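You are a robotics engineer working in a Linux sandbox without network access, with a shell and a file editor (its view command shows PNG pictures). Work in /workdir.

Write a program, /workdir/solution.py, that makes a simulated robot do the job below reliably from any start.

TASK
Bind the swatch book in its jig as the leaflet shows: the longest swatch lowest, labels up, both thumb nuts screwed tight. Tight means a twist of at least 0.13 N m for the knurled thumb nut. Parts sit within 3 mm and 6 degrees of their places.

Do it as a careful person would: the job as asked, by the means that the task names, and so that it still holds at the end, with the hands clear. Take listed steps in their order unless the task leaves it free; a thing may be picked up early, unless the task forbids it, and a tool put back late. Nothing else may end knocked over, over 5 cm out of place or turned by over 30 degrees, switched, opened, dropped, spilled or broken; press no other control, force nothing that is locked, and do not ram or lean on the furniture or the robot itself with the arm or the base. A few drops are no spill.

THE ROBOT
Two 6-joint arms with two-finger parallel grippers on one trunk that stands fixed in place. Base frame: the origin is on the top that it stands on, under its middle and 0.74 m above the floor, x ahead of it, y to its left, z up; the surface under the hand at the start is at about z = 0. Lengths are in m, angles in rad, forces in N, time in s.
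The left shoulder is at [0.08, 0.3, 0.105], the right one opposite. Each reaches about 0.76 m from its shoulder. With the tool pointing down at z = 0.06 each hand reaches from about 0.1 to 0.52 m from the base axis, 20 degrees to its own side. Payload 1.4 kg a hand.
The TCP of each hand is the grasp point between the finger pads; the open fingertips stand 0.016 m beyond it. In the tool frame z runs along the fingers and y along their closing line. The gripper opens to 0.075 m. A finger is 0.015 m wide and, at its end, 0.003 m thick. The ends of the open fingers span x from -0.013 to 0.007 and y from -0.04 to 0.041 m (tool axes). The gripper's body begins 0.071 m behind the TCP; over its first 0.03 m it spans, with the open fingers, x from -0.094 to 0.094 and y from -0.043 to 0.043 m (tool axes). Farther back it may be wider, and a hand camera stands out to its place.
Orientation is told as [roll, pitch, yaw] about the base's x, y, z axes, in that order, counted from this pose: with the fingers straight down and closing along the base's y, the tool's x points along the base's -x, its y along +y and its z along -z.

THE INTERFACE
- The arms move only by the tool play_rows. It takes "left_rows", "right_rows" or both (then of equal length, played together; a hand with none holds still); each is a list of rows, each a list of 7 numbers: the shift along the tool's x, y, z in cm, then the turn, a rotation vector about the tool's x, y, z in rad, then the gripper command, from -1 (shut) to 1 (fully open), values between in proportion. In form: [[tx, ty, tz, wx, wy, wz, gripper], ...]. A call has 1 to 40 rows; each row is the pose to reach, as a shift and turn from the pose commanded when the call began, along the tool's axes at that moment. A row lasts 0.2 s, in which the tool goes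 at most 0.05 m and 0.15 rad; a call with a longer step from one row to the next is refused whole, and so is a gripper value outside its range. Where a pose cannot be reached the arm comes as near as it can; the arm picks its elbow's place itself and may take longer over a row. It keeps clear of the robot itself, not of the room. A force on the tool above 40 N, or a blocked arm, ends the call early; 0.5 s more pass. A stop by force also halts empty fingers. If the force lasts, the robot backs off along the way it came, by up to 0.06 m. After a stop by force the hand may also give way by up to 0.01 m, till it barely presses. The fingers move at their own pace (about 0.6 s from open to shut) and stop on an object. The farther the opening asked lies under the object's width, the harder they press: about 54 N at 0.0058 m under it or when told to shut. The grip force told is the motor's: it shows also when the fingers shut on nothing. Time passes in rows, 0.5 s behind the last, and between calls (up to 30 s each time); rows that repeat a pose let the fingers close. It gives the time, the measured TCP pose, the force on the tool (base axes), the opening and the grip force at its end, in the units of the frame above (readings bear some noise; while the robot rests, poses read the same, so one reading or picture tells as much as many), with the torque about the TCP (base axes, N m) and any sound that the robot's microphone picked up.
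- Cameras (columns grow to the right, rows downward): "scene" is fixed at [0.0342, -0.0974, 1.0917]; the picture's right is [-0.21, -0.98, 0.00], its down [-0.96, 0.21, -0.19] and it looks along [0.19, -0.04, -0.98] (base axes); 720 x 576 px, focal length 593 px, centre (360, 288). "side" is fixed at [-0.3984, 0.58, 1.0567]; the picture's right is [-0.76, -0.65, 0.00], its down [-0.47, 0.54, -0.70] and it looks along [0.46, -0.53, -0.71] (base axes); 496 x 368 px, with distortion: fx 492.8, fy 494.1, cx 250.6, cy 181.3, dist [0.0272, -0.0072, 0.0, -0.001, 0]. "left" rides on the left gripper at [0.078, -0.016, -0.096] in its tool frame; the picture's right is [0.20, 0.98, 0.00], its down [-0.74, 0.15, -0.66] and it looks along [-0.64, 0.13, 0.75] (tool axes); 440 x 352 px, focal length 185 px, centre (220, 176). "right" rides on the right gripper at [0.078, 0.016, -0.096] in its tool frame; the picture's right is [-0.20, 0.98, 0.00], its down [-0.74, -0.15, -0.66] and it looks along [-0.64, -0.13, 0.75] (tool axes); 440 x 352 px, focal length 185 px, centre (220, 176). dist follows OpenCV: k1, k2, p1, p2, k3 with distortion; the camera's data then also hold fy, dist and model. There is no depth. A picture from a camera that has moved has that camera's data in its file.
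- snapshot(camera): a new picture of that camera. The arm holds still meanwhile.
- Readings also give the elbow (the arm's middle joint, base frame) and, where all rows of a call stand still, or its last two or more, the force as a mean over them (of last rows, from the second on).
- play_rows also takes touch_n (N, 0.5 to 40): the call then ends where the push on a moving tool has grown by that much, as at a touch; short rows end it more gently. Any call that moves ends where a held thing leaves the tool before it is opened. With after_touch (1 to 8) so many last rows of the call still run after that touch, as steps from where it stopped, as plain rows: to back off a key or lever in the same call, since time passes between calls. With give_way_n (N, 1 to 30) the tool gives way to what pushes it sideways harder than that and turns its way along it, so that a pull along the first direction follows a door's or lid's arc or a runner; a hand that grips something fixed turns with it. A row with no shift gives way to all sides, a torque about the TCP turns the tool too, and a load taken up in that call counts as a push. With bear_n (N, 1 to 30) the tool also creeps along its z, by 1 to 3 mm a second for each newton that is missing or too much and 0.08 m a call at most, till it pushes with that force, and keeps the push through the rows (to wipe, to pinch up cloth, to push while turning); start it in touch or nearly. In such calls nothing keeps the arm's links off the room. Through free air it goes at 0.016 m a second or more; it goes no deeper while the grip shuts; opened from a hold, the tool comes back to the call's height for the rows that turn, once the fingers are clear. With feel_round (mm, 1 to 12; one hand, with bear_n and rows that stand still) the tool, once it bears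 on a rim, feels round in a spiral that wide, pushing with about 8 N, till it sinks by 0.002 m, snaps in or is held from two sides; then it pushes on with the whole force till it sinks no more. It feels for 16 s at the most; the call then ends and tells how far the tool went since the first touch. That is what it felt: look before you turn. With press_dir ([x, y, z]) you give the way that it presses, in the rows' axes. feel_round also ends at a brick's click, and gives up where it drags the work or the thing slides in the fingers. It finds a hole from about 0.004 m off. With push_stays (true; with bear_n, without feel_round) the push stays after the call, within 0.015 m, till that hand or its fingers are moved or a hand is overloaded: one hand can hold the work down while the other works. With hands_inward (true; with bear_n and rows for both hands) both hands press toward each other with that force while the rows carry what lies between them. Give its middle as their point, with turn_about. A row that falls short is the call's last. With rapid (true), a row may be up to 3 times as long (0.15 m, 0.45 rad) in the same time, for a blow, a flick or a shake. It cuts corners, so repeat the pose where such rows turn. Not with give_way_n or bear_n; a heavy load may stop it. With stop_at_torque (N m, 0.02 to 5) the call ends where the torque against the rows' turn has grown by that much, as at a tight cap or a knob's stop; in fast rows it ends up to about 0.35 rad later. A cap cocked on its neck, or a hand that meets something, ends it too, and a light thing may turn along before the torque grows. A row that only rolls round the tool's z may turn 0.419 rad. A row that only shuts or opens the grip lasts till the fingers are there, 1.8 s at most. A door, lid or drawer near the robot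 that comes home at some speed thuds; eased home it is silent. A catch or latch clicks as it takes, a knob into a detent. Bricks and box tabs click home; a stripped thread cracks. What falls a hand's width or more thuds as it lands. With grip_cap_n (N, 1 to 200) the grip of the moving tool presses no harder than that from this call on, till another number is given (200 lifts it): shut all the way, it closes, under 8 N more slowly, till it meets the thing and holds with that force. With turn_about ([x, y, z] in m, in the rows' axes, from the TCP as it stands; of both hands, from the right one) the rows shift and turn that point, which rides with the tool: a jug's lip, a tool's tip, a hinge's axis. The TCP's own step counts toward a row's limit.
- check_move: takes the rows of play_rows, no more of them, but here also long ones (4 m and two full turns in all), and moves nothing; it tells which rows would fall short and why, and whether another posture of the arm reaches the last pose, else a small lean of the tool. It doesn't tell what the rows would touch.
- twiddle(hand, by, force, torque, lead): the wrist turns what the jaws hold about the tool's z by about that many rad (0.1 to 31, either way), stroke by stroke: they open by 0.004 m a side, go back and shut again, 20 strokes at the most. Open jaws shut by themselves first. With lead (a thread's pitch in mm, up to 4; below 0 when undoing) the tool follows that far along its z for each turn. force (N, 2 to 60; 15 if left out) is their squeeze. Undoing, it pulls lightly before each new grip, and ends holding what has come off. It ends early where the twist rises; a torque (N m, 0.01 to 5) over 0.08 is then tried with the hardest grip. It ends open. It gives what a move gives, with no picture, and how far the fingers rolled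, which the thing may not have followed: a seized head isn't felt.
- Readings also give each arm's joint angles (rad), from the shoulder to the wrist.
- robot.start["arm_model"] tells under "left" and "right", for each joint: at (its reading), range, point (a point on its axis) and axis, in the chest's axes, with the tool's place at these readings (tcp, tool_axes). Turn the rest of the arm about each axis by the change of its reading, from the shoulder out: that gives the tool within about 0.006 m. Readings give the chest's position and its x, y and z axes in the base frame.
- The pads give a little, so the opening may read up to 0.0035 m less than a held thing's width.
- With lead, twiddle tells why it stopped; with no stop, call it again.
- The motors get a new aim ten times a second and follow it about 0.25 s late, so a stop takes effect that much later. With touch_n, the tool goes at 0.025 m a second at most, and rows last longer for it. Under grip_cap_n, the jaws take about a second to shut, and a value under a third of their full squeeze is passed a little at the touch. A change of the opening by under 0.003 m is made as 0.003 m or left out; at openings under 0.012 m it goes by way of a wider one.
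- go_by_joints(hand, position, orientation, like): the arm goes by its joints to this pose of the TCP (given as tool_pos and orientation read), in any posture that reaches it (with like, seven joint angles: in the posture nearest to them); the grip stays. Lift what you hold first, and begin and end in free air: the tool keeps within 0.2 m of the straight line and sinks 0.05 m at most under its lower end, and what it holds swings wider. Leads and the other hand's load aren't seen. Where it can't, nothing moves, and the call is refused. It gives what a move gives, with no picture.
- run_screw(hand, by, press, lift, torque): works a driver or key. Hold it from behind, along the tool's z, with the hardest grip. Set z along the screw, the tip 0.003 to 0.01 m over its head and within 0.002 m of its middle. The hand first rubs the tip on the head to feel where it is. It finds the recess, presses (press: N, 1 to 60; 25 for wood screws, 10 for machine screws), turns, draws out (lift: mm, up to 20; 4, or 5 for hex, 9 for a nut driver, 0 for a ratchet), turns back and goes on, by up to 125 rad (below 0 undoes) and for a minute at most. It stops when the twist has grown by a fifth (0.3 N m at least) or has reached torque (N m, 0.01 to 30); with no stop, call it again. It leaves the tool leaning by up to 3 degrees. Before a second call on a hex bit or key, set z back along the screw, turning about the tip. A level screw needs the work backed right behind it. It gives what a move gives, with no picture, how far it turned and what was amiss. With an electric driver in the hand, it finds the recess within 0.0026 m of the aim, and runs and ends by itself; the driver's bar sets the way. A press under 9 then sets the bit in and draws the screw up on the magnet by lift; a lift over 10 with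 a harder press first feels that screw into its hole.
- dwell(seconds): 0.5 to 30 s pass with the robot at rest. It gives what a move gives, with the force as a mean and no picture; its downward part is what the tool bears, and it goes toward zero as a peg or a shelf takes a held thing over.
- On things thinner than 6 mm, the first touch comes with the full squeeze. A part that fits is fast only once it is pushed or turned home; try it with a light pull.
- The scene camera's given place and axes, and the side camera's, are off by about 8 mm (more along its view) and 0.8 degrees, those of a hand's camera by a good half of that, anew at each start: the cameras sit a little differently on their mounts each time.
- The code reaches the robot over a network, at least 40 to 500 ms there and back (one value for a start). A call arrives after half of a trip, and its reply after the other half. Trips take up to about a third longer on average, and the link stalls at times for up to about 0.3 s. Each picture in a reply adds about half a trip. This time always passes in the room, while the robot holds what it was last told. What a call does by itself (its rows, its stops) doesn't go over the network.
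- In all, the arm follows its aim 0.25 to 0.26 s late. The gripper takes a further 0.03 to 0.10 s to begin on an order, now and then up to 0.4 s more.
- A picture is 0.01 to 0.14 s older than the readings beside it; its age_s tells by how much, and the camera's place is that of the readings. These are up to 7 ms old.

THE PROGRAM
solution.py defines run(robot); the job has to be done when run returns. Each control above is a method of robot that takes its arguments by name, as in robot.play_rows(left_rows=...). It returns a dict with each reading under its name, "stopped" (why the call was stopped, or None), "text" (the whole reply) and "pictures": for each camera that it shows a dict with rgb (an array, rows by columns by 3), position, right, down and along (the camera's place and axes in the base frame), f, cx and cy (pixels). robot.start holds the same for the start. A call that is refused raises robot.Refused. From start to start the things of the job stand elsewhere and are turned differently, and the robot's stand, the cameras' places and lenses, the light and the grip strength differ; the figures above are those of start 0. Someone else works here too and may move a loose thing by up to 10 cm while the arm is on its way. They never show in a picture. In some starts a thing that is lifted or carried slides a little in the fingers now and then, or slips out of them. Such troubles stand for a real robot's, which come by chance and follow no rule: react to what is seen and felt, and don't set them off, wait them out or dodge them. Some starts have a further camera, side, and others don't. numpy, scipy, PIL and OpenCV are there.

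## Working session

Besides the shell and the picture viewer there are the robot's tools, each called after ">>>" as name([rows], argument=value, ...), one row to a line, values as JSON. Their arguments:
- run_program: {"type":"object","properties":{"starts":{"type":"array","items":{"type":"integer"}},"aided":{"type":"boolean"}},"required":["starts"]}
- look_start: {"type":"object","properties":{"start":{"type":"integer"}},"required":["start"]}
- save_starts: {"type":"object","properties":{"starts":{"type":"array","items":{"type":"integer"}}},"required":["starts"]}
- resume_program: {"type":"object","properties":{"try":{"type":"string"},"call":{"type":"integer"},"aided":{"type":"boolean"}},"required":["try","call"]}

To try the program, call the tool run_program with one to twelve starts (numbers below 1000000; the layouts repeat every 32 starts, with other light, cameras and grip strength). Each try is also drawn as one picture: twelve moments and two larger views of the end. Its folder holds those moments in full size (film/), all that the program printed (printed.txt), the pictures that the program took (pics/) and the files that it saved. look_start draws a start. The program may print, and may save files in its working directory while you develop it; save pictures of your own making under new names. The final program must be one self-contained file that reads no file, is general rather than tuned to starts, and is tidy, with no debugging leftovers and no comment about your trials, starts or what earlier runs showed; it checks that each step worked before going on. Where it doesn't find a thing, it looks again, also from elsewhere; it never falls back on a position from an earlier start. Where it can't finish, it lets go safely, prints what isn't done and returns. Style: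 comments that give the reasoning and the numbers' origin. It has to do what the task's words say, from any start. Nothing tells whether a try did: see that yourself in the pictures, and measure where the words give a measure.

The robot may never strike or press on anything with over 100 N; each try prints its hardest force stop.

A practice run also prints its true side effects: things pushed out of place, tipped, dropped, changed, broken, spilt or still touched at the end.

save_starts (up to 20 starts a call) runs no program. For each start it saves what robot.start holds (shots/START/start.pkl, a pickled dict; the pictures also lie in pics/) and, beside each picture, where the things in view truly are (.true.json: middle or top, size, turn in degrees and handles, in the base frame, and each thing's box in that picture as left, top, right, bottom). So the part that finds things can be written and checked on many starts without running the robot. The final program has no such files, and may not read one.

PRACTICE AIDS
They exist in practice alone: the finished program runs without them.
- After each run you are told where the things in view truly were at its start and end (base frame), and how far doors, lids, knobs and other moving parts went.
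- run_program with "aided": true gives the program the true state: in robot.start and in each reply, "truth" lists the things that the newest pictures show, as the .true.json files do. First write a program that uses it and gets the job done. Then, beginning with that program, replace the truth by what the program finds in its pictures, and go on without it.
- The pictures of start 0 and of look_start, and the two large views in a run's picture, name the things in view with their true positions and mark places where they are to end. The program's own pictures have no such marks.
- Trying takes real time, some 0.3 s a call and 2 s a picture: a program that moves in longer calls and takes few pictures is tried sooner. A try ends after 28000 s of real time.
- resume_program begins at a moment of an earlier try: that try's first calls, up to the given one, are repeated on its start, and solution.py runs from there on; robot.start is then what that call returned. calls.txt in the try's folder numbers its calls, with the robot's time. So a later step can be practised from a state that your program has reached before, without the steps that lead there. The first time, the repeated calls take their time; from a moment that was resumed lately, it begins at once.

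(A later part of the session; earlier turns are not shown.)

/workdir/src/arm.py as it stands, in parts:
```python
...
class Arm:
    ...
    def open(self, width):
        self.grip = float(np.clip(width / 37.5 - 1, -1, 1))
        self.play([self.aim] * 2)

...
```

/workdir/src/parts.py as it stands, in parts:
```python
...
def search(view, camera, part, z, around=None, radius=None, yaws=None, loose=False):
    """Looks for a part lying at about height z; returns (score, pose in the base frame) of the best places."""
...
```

>>> run_program(starts=[64,65,66,67,68,69,74,75,78,80,87,90], aided=true)

```text
start 64: the program ran to its end; ended at 1732 s after 876 calls; force stops 0; side effects: none; picture: runs/019_start64/film.png
truly, at the start (base frame, m): back board middle [0.405, 0.19, 0.025], turned -1.0 degrees; black swatch card middle [0.18, -0.411, 0.014], turned -99.0 degrees; blue swatch card middle [0.22, 0.095, 0.014], turned -110.0 degrees; green swatch card middle [0.278, 0.255, 0.014], turned -110.0 degrees; red swatch card middle [0.206, -0.243, 0.014], turned -99.0 degrees; orange swatch card middle [0.249, 0.175, 0.014], turned -110.0 degrees; yellow swatch card middle [0.167, -0.495, 0.014], turned -99.0 degrees; pink swatch card middle [0.191, 0.015, 0.014], turned -110.0 degrees; white swatch card middle [0.391, -0.45, 0.002], turned 123.0 degrees; header card middle [0.364, -0.257, 0.014], turned -87.0 degrees; binding strip middle [0.368, -0.337, 0.014], turned -87.0 degrees; knurled thumb nut middle [0.433, -0.322, 0.007], turned -139.0 degrees; knurled thumb nut middle [0.537, -0.389, 0.007], turned -104.0 degrees; ribbed rest middle [0.365, -0.292, 0.006], turned -87.0 degrees; folded grey t-shirt middle [0.613, 0.36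, 0.031], turned -3.0 degrees; folded grey t-shirt middle [0.603, 0.362, 0.01], turned -2.0 degrees
truly, at the end (base frame, m): back board middle [0.301, -0.1, 0.035], turned -90.0 degrees; black swatch card middle [0.292, -0.101, 0.016], turned -90.0 degrees; blue swatch card middle [0.298, -0.1, 0.02], turned -90.0 degrees; green swatch card middle [0.304, -0.1, 0.024], turned -90.0 degrees; red swatch card middle [0.31, -0.101, 0.028], turned -91.0 degrees; orange swatch card middle [0.316, -0.1, 0.032], turned -91.0 degrees; yellow swatch card middle [0.322, -0.101, 0.036], turned -91.0 degrees; pink swatch card middle [0.329, -0.1, 0.04], turned -91.0 degrees; white swatch card middle [0.334, -0.101, 0.044], turned -91.0 degrees; header card middle [0.342, -0.1, 0.047], turned -91.0 degrees; binding strip middle [0.342, -0.1, 0.051], turned -92.0 degrees; knurled thumb nut middle [0.32, -0.1, 0.059], turned -77.0 degrees; knurled thumb nut middle [0.365, -0.101, 0.059], turned -53.0 degrees
The book is bound, and both thumb nuts are tight.
calls 876 troubles 1 []

start 65: the program ran to its end; ended at 1843 s after 908 calls; force stops 0; side effects: none; picture: runs/019_start65/film.png
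truly, at the start (base frame, m): back board middle [0.347, 0.168, 0.025], turned -5.0 degrees; black swatch card middle [0.266, -0.323, 0.014], turned -93.0 degrees; blue swatch card middle [0.19, 0.181, 0.014], turned -99.0 degrees; green swatch card middle [0.217, 0.349, 0.014], turned -99.0 degrees; red swatch card middle [0.276, -0.154, 0.014], turned -93.0 degrees; orange swatch card middle [0.204, 0.265, 0.014], turned -99.0 degrees; yellow swatch card middle [0.261, -0.408, 0.014], turned -93.0 degrees; pink swatch card middle [0.177, 0.097, 0.014], turned -99.0 degrees; white swatch card middle [0.138, -0.096, 0.002], turned 19.0 degrees; header card middle [0.435, -0.173, 0.014], turned -107.0 degrees; binding strip middle [0.413, -0.25, 0.014], turned -107.0 degrees; knurled thumb nut middle [0.412, -0.427, 0.007], turned -2.0 degrees; knurled thumb nut middle [0.453, -0.414, 0.007], turned -97.0 degrees; ribbed rest middle [0.425, -0.207, 0.006], turned -107.0 degrees; ribbed rest middle [0.269, -0.279, 0.006], turned -93.0 degrees; ribbed rest middle [0.197, 0.22, 0.006], turned -99.0 degrees
truly, at the end (base frame, m): back board middle [0.3, -0.05, 0.035], turned -90.0 degrees; black swatch card middle [0.291, -0.05, 0.016], turned -91.0 degrees; blue swatch card middle [0.297, -0.049, 0.02], turned -90.0 degrees; green swatch card middle [0.303, -0.049, 0.024], turned -90.0 degrees; red swatch card middle [0.309, -0.049, 0.028], turned -90.0 degrees; orange swatch card middle [0.315, -0.05, 0.032], turned -91.0 degrees; yellow swatch card middle [0.321, -0.05, 0.036], turned -91.0 degrees; pink swatch card middle [0.328, -0.05, 0.04], turned -91.0 degrees; white swatch card middle [0.334, -0.05, 0.044], turned -91.0 degrees; header card middle [0.343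, -0.05, 0.047], turned -91.0 degrees; binding strip middle [0.342, -0.05, 0.051], turned -92.0 degrees; knurled thumb nut middle [0.319, -0.05, 0.059], turned 61.0 degrees; knurled thumb nut middle [0.364, -0.051, 0.059], turned 18.0 degrees
The book is bound, and both thumb nuts are tight.
calls 908 troubles 6 []

start 66: the program ran to its end; ended at 1636 s after 784 calls; force stops 0; side effects: none; picture: runs/019_start66/film.png
truly, at the start (base frame, m): back board middle [0.431, 0.383, 0.025], turned 175.0 degrees; black swatch card middle [0.16, -0.093, 0.014], turned -86.0 degrees; blue swatch card middle [0.208, 0.389, 0.014], turned -98.0 degrees; green swatch card middle [0.231, 0.558, 0.014], turned -98.0 degrees; red swatch card middle [0.15, 0.076, 0.014], turned -86.0 degrees; orange swatch card middle [0.22, 0.474, 0.014], turned -98.0 degrees; yellow swatch card middle [0.165, -0.178, 0.014], turned -86.0 degrees; pink swatch card middle [0.196, 0.305, 0.014], turned -98.0 degrees; white swatch card middle [0.407, -0.156, 0.002], turned 71.0 degrees; header card middle [0.37, 0.067, 0.014], turned -100.0 degrees; binding strip middle [0.357, -0.012, 0.014], turned -100.0 degrees; knurled thumb nut middle [0.394, -0.287, 0.007], turned 126.0 degrees; knurled thumb nut middle [0.439, 0.145, 0.007], turned 12.0 degrees; binding leaflet middle [0.608, 0.227, 0.133], turned -91.0 degrees; folded blue t-shirt middle [0.605, -0.26, 0.031], turned 3.0 degrees; folded blue t-shirt middle [0.603, -0.253, 0.01], turned 3.0 degrees
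truly, at the end (base frame, m): back board middle [0.302, 0.2, 0.035], turned -90.0 degrees; black swatch card middle [0.293, 0.199, 0.016], turned -90.0 degrees; blue swatch card middle [0.298, 0.199, 0.02], turned -90.0 degrees; green swatch card middle [0.304, 0.201, 0.024], turned -91.0 degrees; red swatch card middle [0.311, 0.201, 0.028], turned -90.0 degrees; orange swatch card middle [0.317, 0.2, 0.032], turned -91.0 degrees; yellow swatch card middle [0.322, 0.2, 0.036], turned -91.0 degrees; pink swatch card middle [0.328, 0.2, 0.04], turned -91.0 degrees; white swatch card middle [0.334, 0.2, 0.044], turned -91.0 degrees; header card middle [0.342, 0.2, 0.047], turned -91.0 degrees; binding strip middle [0.342, 0.2, 0.051], turned -92.0 degrees; knurled thumb nut middle [0.366, 0.199, 0.059], turned 129.0 degrees; knurled thumb nut middle [0.321, 0.2, 0.059], turned 19.0 degrees; ribbed rest middle [0.213, 0.429, 0.006], turned -98.0 degrees
The book is bound, and both thumb nuts are tight.
calls 784 troubles 0 []

start 67: the program ran to its end; ended at 1038 s after 505 calls; force stops 0; side effects: none; picture: runs/019_start67/film.png
truly, at the start (base frame, m): back board middle [0.364, 0.393, 0.025], turned -21.0 degrees; black swatch card middle [0.184, -0.098, 0.014], turned -90.0 degrees; blue swatch card middle [0.195, 0.4, 0.014], turned -89.0 degrees; green swatch card middle [0.192, 0.569, 0.014], turned -89.0 degrees; red swatch card middle [0.183, 0.072, 0.014], turned -90.0 degrees; orange swatch card middle [0.193, 0.485, 0.014], turned -89.0 degrees; yellow swatch card middle [0.184, -0.183, 0.014], turned -90.0 degrees; pink swatch card middle [0.196, 0.315, 0.014], turned -89.0 degrees; white swatch card middle [0.136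, -0.018, 0.012], turned 41.0 degrees; header card middle [0.393, 0.039, 0.014], turned -125.0 degrees; binding strip middle [0.346, -0.027, 0.014], turned -125.0 degrees; knurled thumb nut middle [0.413, -0.127, 0.007], turned -80.0 degrees; knurled thumb nut middle [0.29, -0.264, 0.007], turned 129.0 degrees; binding leaflet middle [0.566, 0.224, 0.133], turned -87.0 degrees; folded blue t-shirt middle [0.605, -0.26, 0.031], turned 3.0 degrees; folded blue t-shirt middle [0.603, -0.253, 0.01], turned 3.0 degrees
truly, at the end (base frame, m): back board middle [0.3, 0.2, 0.035], turned -90.0 degrees; black swatch card middle [0.29, 0.2, 0.016], turned -89.0 degrees; blue swatch card middle [0.297, 0.199, 0.02], turned -89.0 degrees; green swatch card middle [0.303, 0.2, 0.024], turned -90.0 degrees; red swatch card middle [0.31, 0.201, 0.028], turned -90.0 degrees; orange swatch card middle [0.316, 0.2, 0.032], turned -90.0 degrees; yellow swatch card middle [0.321, 0.201, 0.036], turned -90.0 degrees; pink swatch card middle [0.327, 0.2, 0.04], turned -90.0 degrees; white swatch card middle [0.053, 0.139, 0.002], turned 75.0 degrees; header card middle [0.393, 0.039, 0.014], turned -125.0 degrees; binding strip middle [0.346, -0.027, 0.014], turned -125.0 degrees; knurled thumb nut middle [0.413, -0.127, 0.007], turned -80.0 degrees; knurled thumb nut middle [0.29, -0.264, 0.007], turned 129.0 degrees
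Not finished, because no free way for the arm. Still to be bound or tightened: white swatch, header card, binding strip, first thumb nut, second thumb nut.
calls 505 troubles 8 []

start 68: the program ran to its end; ended at 2092 s after 1045 calls; force stops 0; side effects: none; picture: runs/019_start68/film.png
truly, at the start (base frame, m): back board middle [0.378, 0.235, 0.025], turned -5.0 degrees; black swatch card middle [0.234, -0.305, 0.014], turned -81.0 degrees; blue swatch card middle [0.24, 0.189, 0.014], turned -80.0 degrees; green swatch card middle [0.21, 0.356, 0.014], turned -80.0 degrees; red swatch card middle [0.208, -0.137, 0.014], turned -81.0 degrees; orange swatch card middle [0.225, 0.272, 0.014], turned -80.0 degrees; yellow swatch card middle [0.248, -0.389, 0.014], turned -81.0 degrees; pink swatch card middle [0.256, 0.105, 0.014], turned -80.0 degrees; white swatch card middle [0.421, -0.102, 0.017], turned 63.0 degrees; header card middle [0.393, -0.121, 0.014], turned -92.0 degrees; binding strip middle [0.391, -0.201, 0.014], turned -92.0 degrees; knurled thumb nut middle [0.366, -0.396, 0.007], turned 13.0 degrees; knurled thumb nut middle [0.371, -0.262, 0.007], turned 93.0 degrees; ribbed rest middle [0.392, -0.156, 0.006], turned -92.0 degrees; ribbed rest middle [0.233, 0.228, 0.006], turned -80.0 degrees; ribbed rest middle [0.227, -0.26, 0.006], turned -81.0 degrees
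truly, at the end (base frame, m): back board middle [0.301, 0.0, 0.035], turned -90.0 degrees; black swatch card middle [0.292, -0.001, 0.016], turned -90.0 degrees; blue swatch card middle [0.298, -0.001, 0.02], turned -90.0 degrees; green swatch card middle [0.304, 0.0, 0.024], turned -90.0 degrees; red swatch card middle [0.31, -0.001, 0.028], turned -90.0 degrees; orange swatch card middle [0.316, -0.001, 0.032], turned -90.0 degrees; yellow swatch card middle [0.322, -0.001, 0.036], turned -90.0 degrees; pink swatch card middle [0.327, -0.001, 0.04], turned -90.0 degrees; white swatch card middle [0.334, -0.001, 0.044], turned -90.0 degrees; header card middle [0.342, -0.001, 0.047], turned -91.0 degrees; binding strip middle [0.342, -0.001, 0.051], turned -90.0 degrees; knurled thumb nut middle [0.365, -0.001, 0.059], turned 138.0 degrees; knurled thumb nut middle [0.32, 0.0, 0.059], turned 171.0 degrees
The book is bound, and both thumb nuts are tight.
calls 1045 troubles 2 []

start 69: the program ran to its end; ended at 1913 s after 967 calls; force stops 0; side effects: none; picture: runs/019_start69/film.png
truly, at the start (base frame, m): back board middle [0.36, 0.163, 0.025], turned 12.0 degrees; black swatch card middle [0.286, -0.329, 0.014], turned -85.0 degrees; blue swatch card middle [0.187, 0.229, 0.014], turned -93.0 degrees; green swatch card middle [0.197, 0.398, 0.014], turned -93.0 degrees; red swatch card middle [0.272, -0.159, 0.014], turned -85.0 degrees; orange swatch card middle [0.192, 0.313, 0.014], turned -93.0 degrees; yellow swatch card middle [0.293, -0.413, 0.014], turned -85.0 degrees; pink swatch card middle [0.182, 0.144, 0.014], turned -93.0 degrees; white swatch card middle [0.541, -0.27, 0.002], turned 92.0 degrees; header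 card middle [0.4, -0.13, 0.014], turned -90.0 degrees; binding strip middle [0.4, -0.21, 0.014], turned -90.0 degrees; knurled thumb nut middle [0.469, -0.057, 0.007], turned -63.0 degrees; knurled thumb nut middle [0.084, -0.135, 0.007], turned 99.0 degrees; ribbed rest middle [0.282, -0.284, 0.006], turned -85.0 degrees; ribbed rest middle [0.4, -0.165, 0.006], turned -90.0 degrees; ribbed rest middle [0.189, 0.268, 0.006], turned -93.0 degrees
truly, at the end (base frame, m): back board middle [0.301, 0.0, 0.035], turned -90.0 degrees; black swatch card middle [0.291, 0.0, 0.016], turned -90.0 degrees; blue swatch card middle [0.297, 0.0, 0.02], turned -90.0 degrees; green swatch card middle [0.303, 0.0, 0.024], turned -90.0 degrees; red swatch card middle [0.309, -0.001, 0.028], turned -90.0 degrees; orange swatch card middle [0.315, 0.0, 0.032], turned -91.0 degrees; yellow swatch card middle [0.321, -0.001, 0.036], turned -91.0 degrees; pink swatch card middle [0.328, -0.001, 0.04], turned -91.0 degrees; white swatch card middle [0.333, -0.001, 0.044], turned -91.0 degrees; header card middle [0.342, 0.0, 0.047], turned -91.0 degrees; binding strip middle [0.342, -0.001, 0.051], turned -92.0 degrees; knurled thumb nut middle [0.32, 0.0, 0.059], turned 33.0 degrees; knurled thumb nut middle [0.365, 0.0, 0.059], turned 165.0 degrees
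The book is bound, and both thumb nuts are tight.
calls 967 troubles 2 []

start 74: the program ran to its end; ended at 3523 s after 1705 calls; force stops 0; side effects: none; picture: runs/019_start74/film.png
truly, at the start (base frame, m): back board middle [0.408, 0.46, 0.025], turned 11.0 degrees; black swatch card middle [0.243, -0.223, 0.014], turned -84.0 degrees; blue swatch card middle [0.224, 0.302, 0.014], turned -74.0 degrees; green swatch card middle [0.177, 0.466, 0.014], turned -74.0 degrees; red swatch card middle [0.226, -0.054, 0.014], turned -84.0 degrees; orange swatch card middle [0.2, 0.384, 0.014], turned -74.0 degrees; yellow swatch card middle [0.251, -0.308, 0.014], turned -84.0 degrees; pink swatch card middle [0.247, 0.22, 0.014], turned -74.0 degrees; white swatch card middle [0.299, 0.077, 0.012], turned -174.0 degrees; header card middle [0.41, -0.035, 0.014], turned -86.0 degrees; binding strip middle [0.416, -0.115, 0.014], turned -86.0 degrees; knurled thumb nut middle [0.433, -0.222, 0.007], turned 30.0 degrees; knurled thumb nut middle [0.463, -0.317, 0.007], turned -86.0 degrees; binding leaflet middle [0.576, 0.176, 0.133], turned -91.0 degrees; ribbed rest middle [0.213, 0.341, 0.006], turned -74.0 degrees; ribbed rest middle [0.238, -0.178, 0.006], turned -84.0 degrees
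truly, at the end (base frame, m): back board middle [0.3, 0.1, 0.035], turned -90.0 degrees; black swatch card middle [0.291, 0.101, 0.016], turned -91.0 degrees; blue swatch card middle [0.298, 0.101, 0.02], turned -91.0 degrees; green swatch card middle [0.304, 0.1, 0.024], turned -91.0 degrees; red swatch card middle [0.309, 0.1, 0.028], turned -90.0 degrees; orange swatch card middle [0.315, 0.1, 0.032], turned -90.0 degrees; yellow swatch card middle [0.322, 0.1, 0.036], turned -90.0 degrees; pink swatch card middle [0.327, 0.1, 0.04], turned -90.0 degrees; white swatch card middle [0.334, 0.1, 0.044], turned -91.0 degrees; header card middle [0.342, 0.1, 0.047], turned -91.0 degrees; binding strip middle [0.341, 0.1, 0.051], turned -92.0 degrees; knurled thumb nut middle [0.319, 0.1, 0.059], turned -163.0 degrees; knurled thumb nut middle [0.364, 0.099, 0.059], turned -164.0 degrees
The book is bound, and both thumb nuts are tight.
calls 1705 troubles 11 []

start 75: the program ran to its end; ended at 2119 s after 1196 calls; force stops 0; side effects: none; picture: runs/019_start75/film.png
truly, at the start (base frame, m): back board middle [0.389, 0.26, 0.025], turned -13.0 degrees; black swatch card middle [0.262, -0.28, 0.014], turned -77.0 degrees; blue swatch card middle [0.215, 0.217, 0.014], turned -98.0 degrees; green swatch card middle [0.24, 0.385, 0.014], turned -98.0 degrees; red swatch card middle [0.225, -0.114, 0.014], turned -77.0 degrees; orange swatch card middle [0.227, 0.301, 0.014], turned -98.0 degrees; yellow swatch card middle [0.281, -0.363, 0.014], turned -77.0 degrees; pink swatch card middle [0.202, 0.133, 0.014], turned -98.0 degrees; white swatch card middle [0.296, 0.069, 0.009], turned 96.0 degrees; header card middle [0.4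, -0.13, 0.014], turned -90.0 degrees; binding strip middle [0.4, -0.21, 0.014], turned -90.0 degrees; knurled thumb nut middle [0.428, -0.339, 0.007], turned 92.0 degrees; knurled thumb nut middle [0.432, -0.449, 0.007], turned 162.0 degrees; ribbed rest middle [0.4, -0.165, 0.006], turned -90.0 degrees; ribbed rest middle [0.252, -0.236, 0.006], turned -77.0 degrees; ribbed rest middle [0.221, 0.256, 0.006], turned -98.0 degrees
truly, at the end (base frame, m): back board middle [0.3, 0.0, 0.035], turned -90.0 degrees; black swatch card middle [0.291, -0.001, 0.016], turned -90.0 degrees; blue swatch card middle [0.297, -0.001, 0.02], turned -89.0 degrees; green swatch card middle [0.303, 0.0, 0.024], turned -90.0 degrees; red swatch card middle [0.31, -0.001, 0.028], turned -89.0 degrees; orange swatch card middle [0.315, 0.0, 0.032], turned -90.0 degrees; yellow swatch card middle [0.321, -0.001, 0.036], turned -89.0 degrees; pink swatch card middle [0.327, 0.0, 0.04], turned -90.0 degrees; white swatch card middle [0.333, 0.0, 0.044], turned -92.0 degrees; header card middle [0.341, -0.001, 0.047], turned -91.0 degrees; binding strip middle [0.342, -0.001, 0.051], turned -92.0 degrees; knurled thumb nut middle [0.364, -0.001, 0.059], turned 155.0 degrees; knurled thumb nut middle [0.319, 0.0, 0.059], turned -152.0 degrees
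The book is bound, and both thumb nuts are tight.
calls 1196 troubles 4 []

start 78: the program ran to its end; ended at 1409 s after 758 calls; force stops 0; side effects: none; picture: runs/019_start78/film.png
truly, at the start (base frame, m): back board middle [0.322, 0.075, 0.025], turned -138.0 degrees; black swatch card middle [0.433, -0.468, 0.014], turned -67.0 degrees; blue swatch card middle [0.213, -0.004, 0.014], turned -54.0 degrees; green swatch card middle [0.113, 0.133, 0.014], turned -54.0 degrees; red swatch card middle [0.366, -0.311, 0.014], turned -67.0 degrees; orange swatch card middle [0.163, 0.064, 0.014], turned -54.0 degrees; yellow swatch card middle [0.466, -0.546, 0.014], turned -67.0 degrees; pink swatch card middle [0.264, -0.073, 0.014], turned -54.0 degrees; white swatch card middle [0.532, -0.296, 0.002], turned 40.0 degrees; header card middle [0.523, -0.201, 0.014], turned -43.0 degrees; binding strip middle [0.581, -0.255, 0.014], turned -43.0 degrees; knurled thumb nut middle [0.456, -0.134, 0.007], turned -81.0 degrees; knurled thumb nut middle [0.679, -0.321, 0.007], turned -137.0 degrees; folded grey t-shirt middle [0.249, 0.405, 0.031], turned 42.0 degrees; folded grey t-shirt middle [0.241, 0.4, 0.01], turned 43.0 degrees; ribbed rest middle [0.415, -0.426, 0.006], turned -67.0 degrees
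truly, at the end (base frame, m): back board middle [0.354, -0.141, 0.035], turned -45.0 degrees; black swatch card middle [0.348, -0.148, 0.016], turned -45.0 degrees; blue swatch card middle [0.351, -0.144, 0.02], turned -45.0 degrees; green swatch card middle [0.355, -0.139, 0.024], turned -45.0 degrees; red swatch card middle [0.359, -0.135, 0.028], turned -45.0 degrees; orange swatch card middle [0.364, -0.131, 0.032], turned -45.0 degrees; yellow swatch card middle [0.368, -0.127, 0.035], turned -45.0 degrees; pink swatch card middle [0.373, -0.123, 0.039], turned -45.0 degrees; white swatch card middle [0.378, -0.118, 0.043], turned -45.0 degrees; header card middle [0.384, -0.112, 0.047], turned -45.0 degrees; binding strip middle [0.382, -0.112, 0.05], turned -45.0 degrees; knurled thumb nut middle [0.456, -0.134, 0.007], turned -81.0 degrees; knurled thumb nut middle [0.679, -0.321, 0.007], turned -137.0 degrees; brown-lidded stock tub middle [-0.081, 0.696, 0.048], turned -75.0 degrees; low button pot middle [-0.389, 0.552, 0.025], turned -45.0 degrees; tall button pot middle [-0.453, 0.615, 0.037], turned -45.0 degrees
Not finished, because the first thumb nut is nowhere to be seen. Still to be bound or tightened: first thumb nut, second thumb nut.
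calls 758 troubles 13 []

start 80: the program ran to its end; ended at 1910 s after 1071 calls; force stops 0; side effects: none; picture: runs/019_start80/film.png
truly, at the start (base frame, m): back board middle [0.404, 0.138, 0.025], turned -17.0 degrees; black swatch card middle [0.201, -0.384, 0.014], turned -80.0 degrees; blue swatch card middle [0.235, 0.127, 0.014], turned -86.0 degrees; green swatch card middle [0.224, 0.296, 0.014], turned -86.0 degrees; red swatch card middle [0.17, -0.217, 0.014], turned -80.0 degrees; orange swatch card middle [0.229, 0.211, 0.014], turned -86.0 degrees; yellow swatch card middle [0.216, -0.468, 0.014], turned -80.0 degrees; pink swatch card middle [0.24, 0.042, 0.014], turned -86.0 degrees; white swatch card middle [0.361, -0.525, 0.012], turned -106.0 degrees; header card middle [0.399, -0.209, 0.014], turned -107.0 degrees; binding strip middle [0.376, -0.285, 0.014], turned -107.0 degrees; knurled thumb nut middle [0.468, -0.195, 0.007], turned 171.0 degrees; knurled thumb nut middle [0.35, -0.504, 0.007], turned 41.0 degrees; ribbed rest middle [0.192, -0.34, 0.006], turned -80.0 degrees; folded grey t-shirt middle [0.613, 0.36, 0.031], turned -3.0 degrees; folded grey t-shirt middle [0.603, 0.362, 0.01], turned -2.0 degrees
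truly, at the end (base frame, m): back board middle [0.302, -0.1, 0.035], turned -90.0 degrees; black swatch card middle [0.292, -0.1, 0.016], turned -90.0 degrees; blue swatch card middle [0.298, -0.1, 0.02], turned -90.0 degrees; green swatch card middle [0.305, -0.101, 0.024], turned -90.0 degrees; red swatch card middle [0.311, -0.1, 0.028], turned -90.0 degrees; orange swatch card middle [0.316, -0.1, 0.032], turned -90.0 degrees; yellow swatch card middle [0.323, -0.1, 0.036], turned -90.0 degrees; pink swatch card middle [0.328, -0.1, 0.04], turned -90.0 degrees; white swatch card middle [0.334, -0.1, 0.044], turned -90.0 degrees; header card middle [0.343, -0.1, 0.047], turned -91.0 degrees; binding strip middle [0.342, -0.101, 0.051], turned -92.0 degrees; knurled thumb nut middle [0.321, -0.1, 0.059], turned -11.0 degrees; knurled thumb nut middle [0.35, -0.504, 0.006], turned 41.0 degrees
Not finished, because the first thumb nut is not on its post. Still to be bound or tightened: first thumb nut, second thumb nut.
calls 1071 troubles 10 []

start 87: the program ran to its end; ended at 2287 s after 1266 calls; force stops 0; side effects: none; picture: runs/019_start87/film.png
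truly, at the start (base frame, m): back board middle [0.42, 0.339, 0.025], turned 13.0 degrees; black swatch card middle [0.248, -0.309, 0.014], turned -91.0 degrees; blue swatch card middle [0.249, 0.238, 0.014], turned -95.0 degrees; green swatch card middle [0.263, 0.408, 0.014], turned -95.0 degrees; red swatch card middle [0.249, -0.139, 0.014], turned -91.0 degrees; orange swatch card middle [0.256, 0.323, 0.014], turned -95.0 degrees; yellow swatch card middle [0.247, -0.394, 0.014], turned -91.0 degrees; pink swatch card middle [0.241, 0.154, 0.014], turned -95.0 degrees; white swatch card middle [0.383, -0.129, 0.017], turned 102.0 degrees; header card middle [0.4, -0.13, 0.014], turned -90.0 degrees; binding strip middle [0.4, -0.21, 0.014], turned -90.0 degrees; knurled thumb nut middle [0.138, -0.213, 0.007], turned -91.0 degrees; knurled thumb nut middle [0.474, -0.259, 0.007], turned -58.0 degrees; ribbed rest middle [0.4, -0.165, 0.006], turned -90.0 degrees; ribbed rest middle [0.252, 0.278, 0.006], turned -95.0 degrees; ribbed rest middle [0.248, -0.264, 0.006], turned -91.0 degrees
truly, at the end (base frame, m): back board middle [0.3, 0.0, 0.035], turned -90.0 degrees; black swatch card middle [0.291, 0.0, 0.016], turned -91.0 degrees; blue swatch card middle [0.297, 0.0, 0.02], turned -91.0 degrees; green swatch card middle [0.303, 0.0, 0.024], turned -91.0 degrees; red swatch card middle [0.31, 0.0, 0.028], turned -91.0 degrees; orange swatch card middle [0.315, 0.0, 0.032], turned -91.0 degrees; yellow swatch card middle [0.321, -0.001, 0.036], turned -90.0 degrees; pink swatch card middle [0.327, 0.0, 0.04], turned -91.0 degrees; white swatch card middle [0.334, -0.001, 0.044], turned -91.0 degrees; header card middle [0.342, 0.0, 0.047], turned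 -92.0 degrees; binding strip middle [0.341, 0.0, 0.051], turned -93.0 degrees; knurled thumb nut middle [0.319, 0.0, 0.059], turned 179.0 degrees; knurled thumb nut middle [0.364, -0.001, 0.059], turned -120.0 degrees
The book is bound, and both thumb nuts are tight.
calls 1266 troubles 2 []

start 90: the program ran to its end; ended at 1933 s after 931 calls; force stops 0; side effects: none; picture: runs/019_start90/film.png
truly, at the start (base frame, m): back board middle [0.412, 0.269, 0.025], turned -6.0 degrees; black swatch card middle [0.229, -0.282, 0.014], turned -89.0 degrees; blue swatch card middle [0.235, 0.226, 0.014], turned -77.0 degrees; green swatch card middle [0.197, 0.392, 0.014], turned -77.0 degrees; red swatch card middle [0.226, -0.112, 0.014], turned -89.0 degrees; orange swatch card middle [0.216, 0.309, 0.014], turned -77.0 degrees; yellow swatch card middle [0.231, -0.367, 0.014], turned -89.0 degrees; pink swatch card middle [0.254, 0.144, 0.014], turned -77.0 degrees; white swatch card middle [0.128, -0.473, 0.002], turned 65.0 degrees; header card middle [0.413, -0.156, 0.014], turned -78.0 degrees; binding strip middle [0.43, -0.234, 0.014], turned -78.0 degrees; knurled thumb nut middle [0.33, -0.164, 0.007], turned 111.0 degrees; knurled thumb nut middle [0.445, -0.449, 0.007], turned 117.0 degrees; ribbed rest middle [0.42, -0.19, 0.006], turned -78.0 degrees; ribbed rest middle [0.226, 0.265, 0.006], turned -77.0 degrees; ribbed rest middle [0.228, -0.237, 0.006], turned -89.0 degrees
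truly, at the end (base frame, m): back board middle [0.301, 0.0, 0.035], turned -90.0 degrees; black swatch card middle [0.292, 0.0, 0.016], turned -91.0 degrees; blue swatch card middle [0.297, -0.001, 0.02], turned -90.0 degrees; green swatch card middle [0.303, 0.0, 0.024], turned -91.0 degrees; red swatch card middle [0.309, 0.001, 0.028], turned -90.0 degrees; orange swatch card middle [0.315, 0.0, 0.032], turned -91.0 degrees; yellow swatch card middle [0.321, -0.001, 0.036], turned -91.0 degrees; pink swatch card middle [0.329, 0.0, 0.04], turned -91.0 degrees; white swatch card middle [0.333, -0.001, 0.044], turned -91.0 degrees; header card middle [0.342, -0.001, 0.047], turned -91.0 degrees; binding strip middle [0.342, -0.001, 0.051], turned -91.0 degrees; knurled thumb nut middle [0.32, 0.0, 0.059], turned -117.0 degrees; knurled thumb nut middle [0.365, -0.001, 0.059], turned 162.0 degrees
The book is bound, and both thumb nuts are tight.
calls 931 troubles 2 []
```

```bash
cd /workdir; for d in runs/019_*; do echo "== $d"; grep -E "^0 [0-9]+ (TROUBLE|MISS|CRASH)" $d/notes.txt | cut -c3-150; done
```

```text
== runs/019_start64
45 MISS back board 0 0 0.71
93 MISS black swatch 0 0 2.0
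210 MISS red swatch 0 0 2.4
301 MISS yellow swatch 0 0 3.6
360 TROUBLE the fingers meet something beside the white swatch
477 MISS binding strip 0 0 2.3
== runs/019_start65
415 MISS binding strip 0 0 2.7
424 MISS binding strip 1.40 0 2.0
437 MISS binding strip -1.40 0 2.5
644 TROUBLE the second thumb nut is not to be seen in the fingers
692 TROUBLE the second thumb nut is not to be seen in the fingers
781 TROUBLE the second thumb nut is not on its post
840 TROUBLE the second thumb nut is not on its post
859 TROUBLE the right arm was stopped: stopped in row 10 (right hand): the held thing left the tool; the commanded pose is now the measured one
870 TROUBLE the second thumb nut is not on its post
== runs/019_start66
== runs/019_start67
365 TROUBLE the left arm was stopped: out of reach
385 TROUBLE the left arm was stopped: out of reach
405 TROUBLE the left arm was stopped: out of reach
422 TROUBLE the left arm was stopped: out of reach
433 TROUBLE the left arm was stopped: out of reach
455 TROUBLE the right arm was stopped: out of reach
477 TROUBLE the white swatch is not to be seen in the fingers
502 TROUBLE no free way for the arm
== runs/019_start68
43 MISS back board 0 0 0.18
54 MISS back board 1.40 0 2.7
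72 MISS back board -1.40 0 -1.72
91 MISS back board 0.70 1.20 -2.2
105 MISS back board -0.70 -1.20 0.17
112 MISS back board -0.70 1.20 -0.11
120 MISS back board 0.70 -1.20 0.81
175 MISS black swatch 0 0 1.77
256 MISS green swatch 0 0 1.71
304 MISS red swatch 0 0 2.6
341 MISS orange swatch 0 0 2.7
429 MISS pink swatch 0 0 2.5
508 MISS white swatch 0 0 2.5
567 MISS header card 0 0 1.26
574 MISS header card 1.40 0 1.49
583 MISS header card -1.40 0 1.87
599 MISS header card 0.70 1.20 1.90
609 MISS header card -0.70 -1.20 2.5
618 MISS header card -0.70 1.20 2.0
628 MISS header card 0.70 -1.20 1.97
824 TROUBLE the second thumb nut is not to be seen in the fingers
872 TROUBLE the second thumb nut is not to be seen in the fingers
== runs/019_start69
135 MISS blue swatch 0 0 2.0
293 MISS orange swatch 0 0 2.2
390 TROUBLE the white swatch is not where it was
458 MISS white swatch 0 0 3.1
511 MISS header card 0 0 1.62
523 MISS header card 1.40 0 2.1
529 MISS header card -1.40 0 1.81
538 MISS header card 0.70 1.20 1.97
545 MISS header card -0.70 -1.20 1.74
553 MISS header card -0.70 1.20 1.49
631 TROUBLE the first thumb nut is not to be seen in the fingers
== runs/019_start74
25 TROUBLE the fingers meet something beside the white swatch
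92 MISS back board 0 0 4.0
143 MISS black swatch 0 0 1.36
159 MISS black swatch 1.40 0 1.67
171 MISS black swatch -1.40 0 1.49
196 MISS black swatch 0.70 1.20 1.61
205 MISS black swatch -0.70 -1.20 0.93
214 MISS black swatch -0.70 1.20 1.36
258 TROUBLE the left arm was stopped: stopped in row 5 (left hand): the held thing left the tool; the commanded pose is now the measured one
318 TROUBLE the left arm was stopped: stopped in row 4 (left hand): the held thing left the tool; the commanded pose is now the measured one
661 MISS binding strip 0 0 -1.32
699 MISS binding strip 1.40 0 2.6
738 MISS binding strip -1.40 0 2.0
777 MISS binding strip 0.70 1.20 1.80
821 TROUBLE the binding strip is not to be seen in its place
862 MISS binding strip 0 0 0.30
871 MISS binding strip 1.40 0 0.75
881 MISS binding strip -1.40 0 0.87
894 MISS binding strip 0.70 1.20 1.22
901 MISS binding strip -0.70 -1.20 1.16
908 MISS binding strip -0.70 1.20 1.17
914 MISS binding strip 0.70 -1.20 1.39
951 TROUBLE the right arm was stopped: stopped in row 11 (right hand): the held thing left the tool; the commanded pose is now the measured one
1037 TROUBLE the first thumb nut is not to be seen in the fingers
1125 TROUBLE the first thumb nut is not to be seen in the fingers
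1207 TROUBLE the first thumb nut is not to be seen in the fingers
1255 TROUBLE the left arm was stopped: out of reach
1350 TROUBLE the first thumb nut is not to be seen in the fingers
1573 TROUBLE the second thumb nut is not to be seen in the fingers
== runs/019_start75
25 TROUBLE the fingers meet something beside the white swatch
40 TROUBLE the white swatch is not where it was
81 MISS back board 0 0 4.0
94 MISS back board 1.40 0 3.5
104 MISS back board -1.40 0 3.8
113 MISS back board 0.70 1.20 3.1
120 MISS back board -0.70 -1.20 2.8
131 MISS back board -0.70 1.20 -0.40
141 MISS back board 0.70 -1.20 -0.48
148 MISS back board 2.7 0 -1.29
157 MISS back board -2.7 0 -0.74
158 TROUBLE the back board does not go in
250 MISS black swatch 0 0 0.35
398 MISS orange swatch 0 0 3.8
531 TROUBLE the fingers meet something beside the white swatch
597 MISS white swatch 0 0 1.42
== runs/019_start78
43 MISS back board 0 0 1.44
50 MISS back board 1.40 0 -1.01
62 MISS back board -1.40 0 2.1
74 MISS back board 0.70 1.20 -2.3
86 MISS back board -0.70 -1.20 0.37
96 MISS back board -0.70 1.20 2.7
103 MISS back board 0.70 -1.20 1.29
111 MISS back board 2.7 0 -1.96
122 MISS back board -2.7 0 -1.34
123 TROUBLE the back board does not go in
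165 MISS back board 0 0 3.2
173 MISS back board 1.40 0 3.7
424 TROUBLE the fingers meet something beside the white swatch
441 TROUBLE the fingers meet something beside the white swatch
458 TROUBLE the fingers meet something beside the white swatch
475 TROUBLE the fingers meet something beside the white swatch
596 MISS binding strip 0 0 2.1
628 TROUBLE the first thumb nut is not where it was
654 TROUBLE the first thumb nut is not where it was
668 TROUBLE the first thumb nut is not where it was
684 TROUBLE the first thumb nut is nowhere to be seen
701 TROUBLE the first thumb nut is nowhere to be seen
718 TROUBLE the first thumb nut is nowhere to be seen
735 TROUBLE the first thumb nut is nowhere to be seen
752 TROUBLE the first thumb nut is nowhere to be seen
== runs/019_start80
33 TROUBLE no free way for the arm
89 MISS back board 0 0 1.03
145 MISS black swatch 0 0 2.1
263 MISS green swatch 0 0 1.44
358 TROUBLE the left arm cannot take up the pose
576 MISS binding strip 0 0 1.20
592 MISS binding strip 1.40 0 2.8
599 MISS binding strip -1.40 0 3.5
608 MISS binding strip 0.70 1.20 3.0
614 MISS binding strip -0.70 -1.20 2.6
621 MISS binding strip -0.70 1.20 1.52
659 TROUBLE the fingers meet something beside the first thumb nut
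676 TROUBLE the fingers meet something beside the first thumb nut
742 TROUBLE the first thumb nut is not to be seen in the fingers
791 TROUBLE the first thumb nut is not to be seen in the fingers
824 TROUBLE the first thumb nut is not where it was
863 TROUBLE the first thumb nut is not to be seen in the fingers
908 TROUBLE the first thumb nut is not to be seen in the fingers
1066 TROUBLE the first thumb nut is not on its post
== runs/019_start87
45 MISS back board 0 0 0.76
137 MISS blue swatch 0 0 1.91
343 MISS pink swatch 0 0 2.8
587 TROUBLE the first thumb nut is not to be seen in the fingers
736 TROUBLE the second thumb nut is not where it was
== runs/019_start90
48 MISS back board 0 0 1.49
102 MISS black swatch 0 0 2.5
154 MISS blue swatch 0 0 1.59
200 MISS green swatch 0 0 1.51
208 MISS green swatch 1.40 0 1.85
217 MISS green swatch -1.40 0 1.62
276 MISS red swatch 0 0 2.2
296 MISS red swatch 1.40 0 1.30
312 MISS red swatch -1.40 0 2.1
363 MISS orange swatch 0 0 1.32
415 MISS yellow swatch 0 0 2.5
477 TROUBLE the right arm was stopped: out of reach
540 MISS white swatch 0 0 3.0
584 MISS header card 0 0 2.1
662 TROUBLE the first thumb nut is not to be seen in the fingers
```

```bash
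cd /workdir; cat > nt.py <<'E'
"""nt.py start from to [maxlevel] [name-substring for truth] [grep]"""
import pickle,sys,glob,re,numpy as np
s=sys.argv[1]; d=sorted(glob.glob(f'runs/*start{s}' if '_' not in s else f'runs/{s}'))[-1]
L=pickle.load(open(d+'/log.pkl','rb')); a,b=int(sys.argv[2]),int(sys.argv[3]); lv=int(sys.argv[4]) if len(sys.argv)>4 else 1
name=sys.argv[5] if len(sys.argv)>5 else ''; pat=sys.argv[6] if len(sys.argv)>6 else ''
out=[(n,1,t) for l,n,t in L['notes'] if a<=n<=b and l<=lv and re.search(pat,t)]
if name:
    for i,c in enumerate(L['calls']):
        if a<=i+1<=b and c[0]=='snapshot':
            for t in c[2].get('truth',[]):
                if name in t['name']: out.append((i+1,0,f"   TRUE {t['name'][:6]} {(np.array(t['centre'])*1e3).round(1).tolist()} yaw {t['yaw']} tilt {t.get('tilt')}"))
for n,_,t in sorted(out,key=lambda e:e[:2]): print(n,t[:170])
E
python nt.py 68 30 135 1 board 'enter|held|jig|MISS|PUT|PICK|in place'
```

```text
31    TRUE back b [377.0, 235.0, 25.0] yaw -5.0 tilt 0
31   held [-39.8 -0.01 16.0] [-0.61 0.02 0.14] 1.59
36    TRUE back b [298.0, 0.0, 50.0] yaw -90.0 tilt 1
36   held [-39.8 -0.00 15.9] [-0.73 0.17 0.14] 0.89
36   find jig score 0.71 0.65 agree 0.73 0.73 off [0.01 -0.59 -0.03 -0.07 0.09 -0.03]
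36   jig True 2.2
39    TRUE back b [300.0, -1.0, 50.0] yaw -90.0 tilt 1
39   held [-39.7 -0.01 15.9] [-0.74 0.18 0.15] 0.39
39   find jig score 0.71 0.69 agree 0.76 0.76 off [-0.57 -0.00 0.29 -0.07 0.08 0.14]
39   jig True 1.95
42   enter 0 0 depth -0.13 at [0.21 -0.00 -0.46 0.51 0.46 0.01] F [-3.0 3.5 5.0]
43    TRUE back b [299.0, -1.0, 42.0] yaw -90.0 tilt 1
43   held [-39.9 -0.00 15.8] [-0.75 -0.65 0.15] 11.1
43 MISS back board 0 0 0.18
46    TRUE back b [299.0, -1.0, 44.0] yaw -90.0 tilt 1
46   held [-40.0 0.00 15.7] [-0.75 -0.94 0.16] 1.25
46   find jig score 0.72 0.71 agree 0.72 0.72 off [0.67 -0.03 -0.04 0.04 -0.34 0.05]
46   jig True 2.5
53   enter 1.40 0 depth 5.0 at [1.34 0.08 -5.1 1.12 -0.13 -0.21] F [-4.8 5.4 -0.20]
54    TRUE back b [300.0, 0.0, 36.0] yaw -90.0 tilt 1
54   held [-36.2 -0.02 14.6] [-1.17 -3.2 0.21] 2.9
54 MISS back board 1.40 0 2.7
57    TRUE back b [305.0, -3.0, 52.0] yaw -90.0 tilt 2
57   held [-39.3 -0.05 15.3] [-1.06 -1.37 0.20] 1.36
57   find jig score 0.72 0.71 agree 0.69 0.69 off [-0.19 0.28 -0.69 -0.00 -0.03 0.23]
57   jig True 4.7
67    TRUE back b [300.0, -1.0, 54.0] yaw -90.0 tilt 1
67   held [-39.6 -0.01 15.5] [-0.98 -1.23 0.17] 0.81
67   find jig score 0.72 0.71 agree 0.76 0.76 off [-0.47 -1.12 0.15 -0.11 0.14 0.21]
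67   jig True 12.8
71   enter -1.40 0 depth -3.5 at [-0.90 -1.55 -1.43 -0.18 3.8 -0.24] F [-3.9 4.0 4.6]
72    TRUE back b [298.0, -2.0, 42.0] yaw -90.0 tilt 1
72   held [-39.4 0.01 12.7] [-0.24 -4.8 0.41] 4.3
72 MISS back board -1.40 0 -1.72
75    TRUE back b [297.0, -1.0, 44.0] yaw -90.0 tilt 1
75   held [-37.4 -0.32 13.1] [-0.05 -6.8 0.76] 2.6
75   find jig score 0.70 0.70 agree 0.73 0.73 off [1.07 0.51 0.33 0.15 -0.09 -0.05]
75   jig True 6.3
78    TRUE back b [303.0, 0.0, 51.0] yaw -90.0 tilt 1
78   held [-36.6 -0.43 13.0] [0.09 -7.3 0.93] 3.7
78   find jig score 0.71 0.65 agree 0.79 0.79 off [-0.09 -0.47 0.15 -0.05 -0.30 0.14]
78   jig True 2.9
90   enter 0.70 1.20 depth 1.23 at [0.27 1.57 -1.35 0.67 -0.25 0.03] F [-6.4 6.4 1.90]
91    TRUE back b [302.0, 0.0, 40.0] yaw -90.0 tilt 3
91   held [-37.8 -0.34 11.6] [0.07 -11.6 0.72] 1.36
91 MISS back board 0.70 1.20 -2.2
94    TRUE back b [300.0, -4.0, 52.0] yaw -90.0 tilt 1
94   held [-38.7 -0.20 11.8] [-0.11 -11.1 0.50] 4.4
94   find jig score 0.73 0.72 agree 0.66 0.75 off [-0.96 0.64 0.14 -0.02 0.16 0.16]
94   jig True 6.0
97    TRUE back b [301.0, -3.0, 52.0] yaw -90.0 tilt 1
97   held [-38.7 -0.22 11.9] [-0.13 -11.1 0.52] 1.43
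97   find jig score 0.70 0.68 agree 0.72 0.72 off [0.08 0.33 1.02 0.06 -0.03 0.08]
97   jig True 15.1
104   enter -0.70 -1.20 depth 0.27 at [-0.74 -1.36 -0.38 1.57 0.09 0.04] F [-4.6 4.7 3.7]
105    TRUE back b [300.0, -2.0, 42.0] yaw -90.0 tilt 1
105   held [-41.2 -0.08 12.1] [-0.28 -10.7 0.33] 1.15
105 MISS back board -0.70 -1.20 0.17
108    TRUE back b [298.0, 1.0, 49.0] yaw -90.0 tilt 1
108   held [-40.1 -0.05 12.2] [-0.46 -10.9 0.31] 9.0
108   find jig score 0.71 0.70 agree 0.75 0.75 off [0.39 -0.21 0.22 -0.00 0.09 0.00]
108   jig True 1.34
111   enter -0.70 1.20 depth 0.15 at [-0.52 0.72 -0.30 0.16 -0.31 0.08] F [-3.8 4.7 4.0]
112    TRUE back b [299.0, 1.0, 42.0] yaw -90.0 tilt 1
112   held [-39.7 -0.09 12.1] [-0.26 -11.1 0.38] 4.8
112 MISS back board -0.70 1.20 -0.11
115    TRUE back b [302.0, -2.0, 51.0] yaw -90.0 tilt 2
115   held [-39.7 -0.09 12.2] [-0.32 -10.8 0.37] 2.1
115   find jig score 0.73 0.72 agree 0.61 0.71 off [-0.47 -0.49 0.34 -0.03 0.14 0.06]
115   jig True 4.2
119   enter 0.70 -1.20 depth -0.23 at [0.03 -0.78 -1.01 0.73 0.95 0.06] F [-4.6 5.1 4.9]
120    TRUE back b [300.0, -2.0, 42.0] yaw -90.0 tilt 1
120   held [-41.4 -0.01 12.1] [-0.02 -11.5 0.29] 0.80
120 MISS back board 0.70 -1.20 0.81
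123    TRUE back b [301.0, -2.0, 50.0] yaw -90.0 tilt 1
123   held [-39.8 -0.07 11.8] [-0.01 -11.8 0.34] 7.5
123   find jig score 0.73 0.72 agree 0.63 0.65 off [-0.66 -0.16 0.10 -0.02 0.02 -0.06]
123   jig True 1.57
125    TRUE back b [302.0, -1.0, 49.0] yaw -90.0 tilt 2
125   held [-39.5 -0.08 11.8] [-0.05 -11.9 0.35] 2.6
125   find jig score 0.71 0.70 agree 0.71 0.71 off [-0.94 -0.43 -0.12 -0.11 0.24 -0.02]
125   jig True 8.0
129   enter 2.7 0 depth 6.3 at [1.51 1.42 -6.4 2.1 -0.16 -0.08] F [-1.60 0.80 2.7]
130    TRUE back b [301.0, 0.0, 35.0] yaw -90.0 tilt 1
130   held [-39.2 -0.10 11.6] [0.10 -12.3 0.38] 6.2
131 PUT back board [0.88 -0.01 0.32 0.43 -1.11 -0.36]
```

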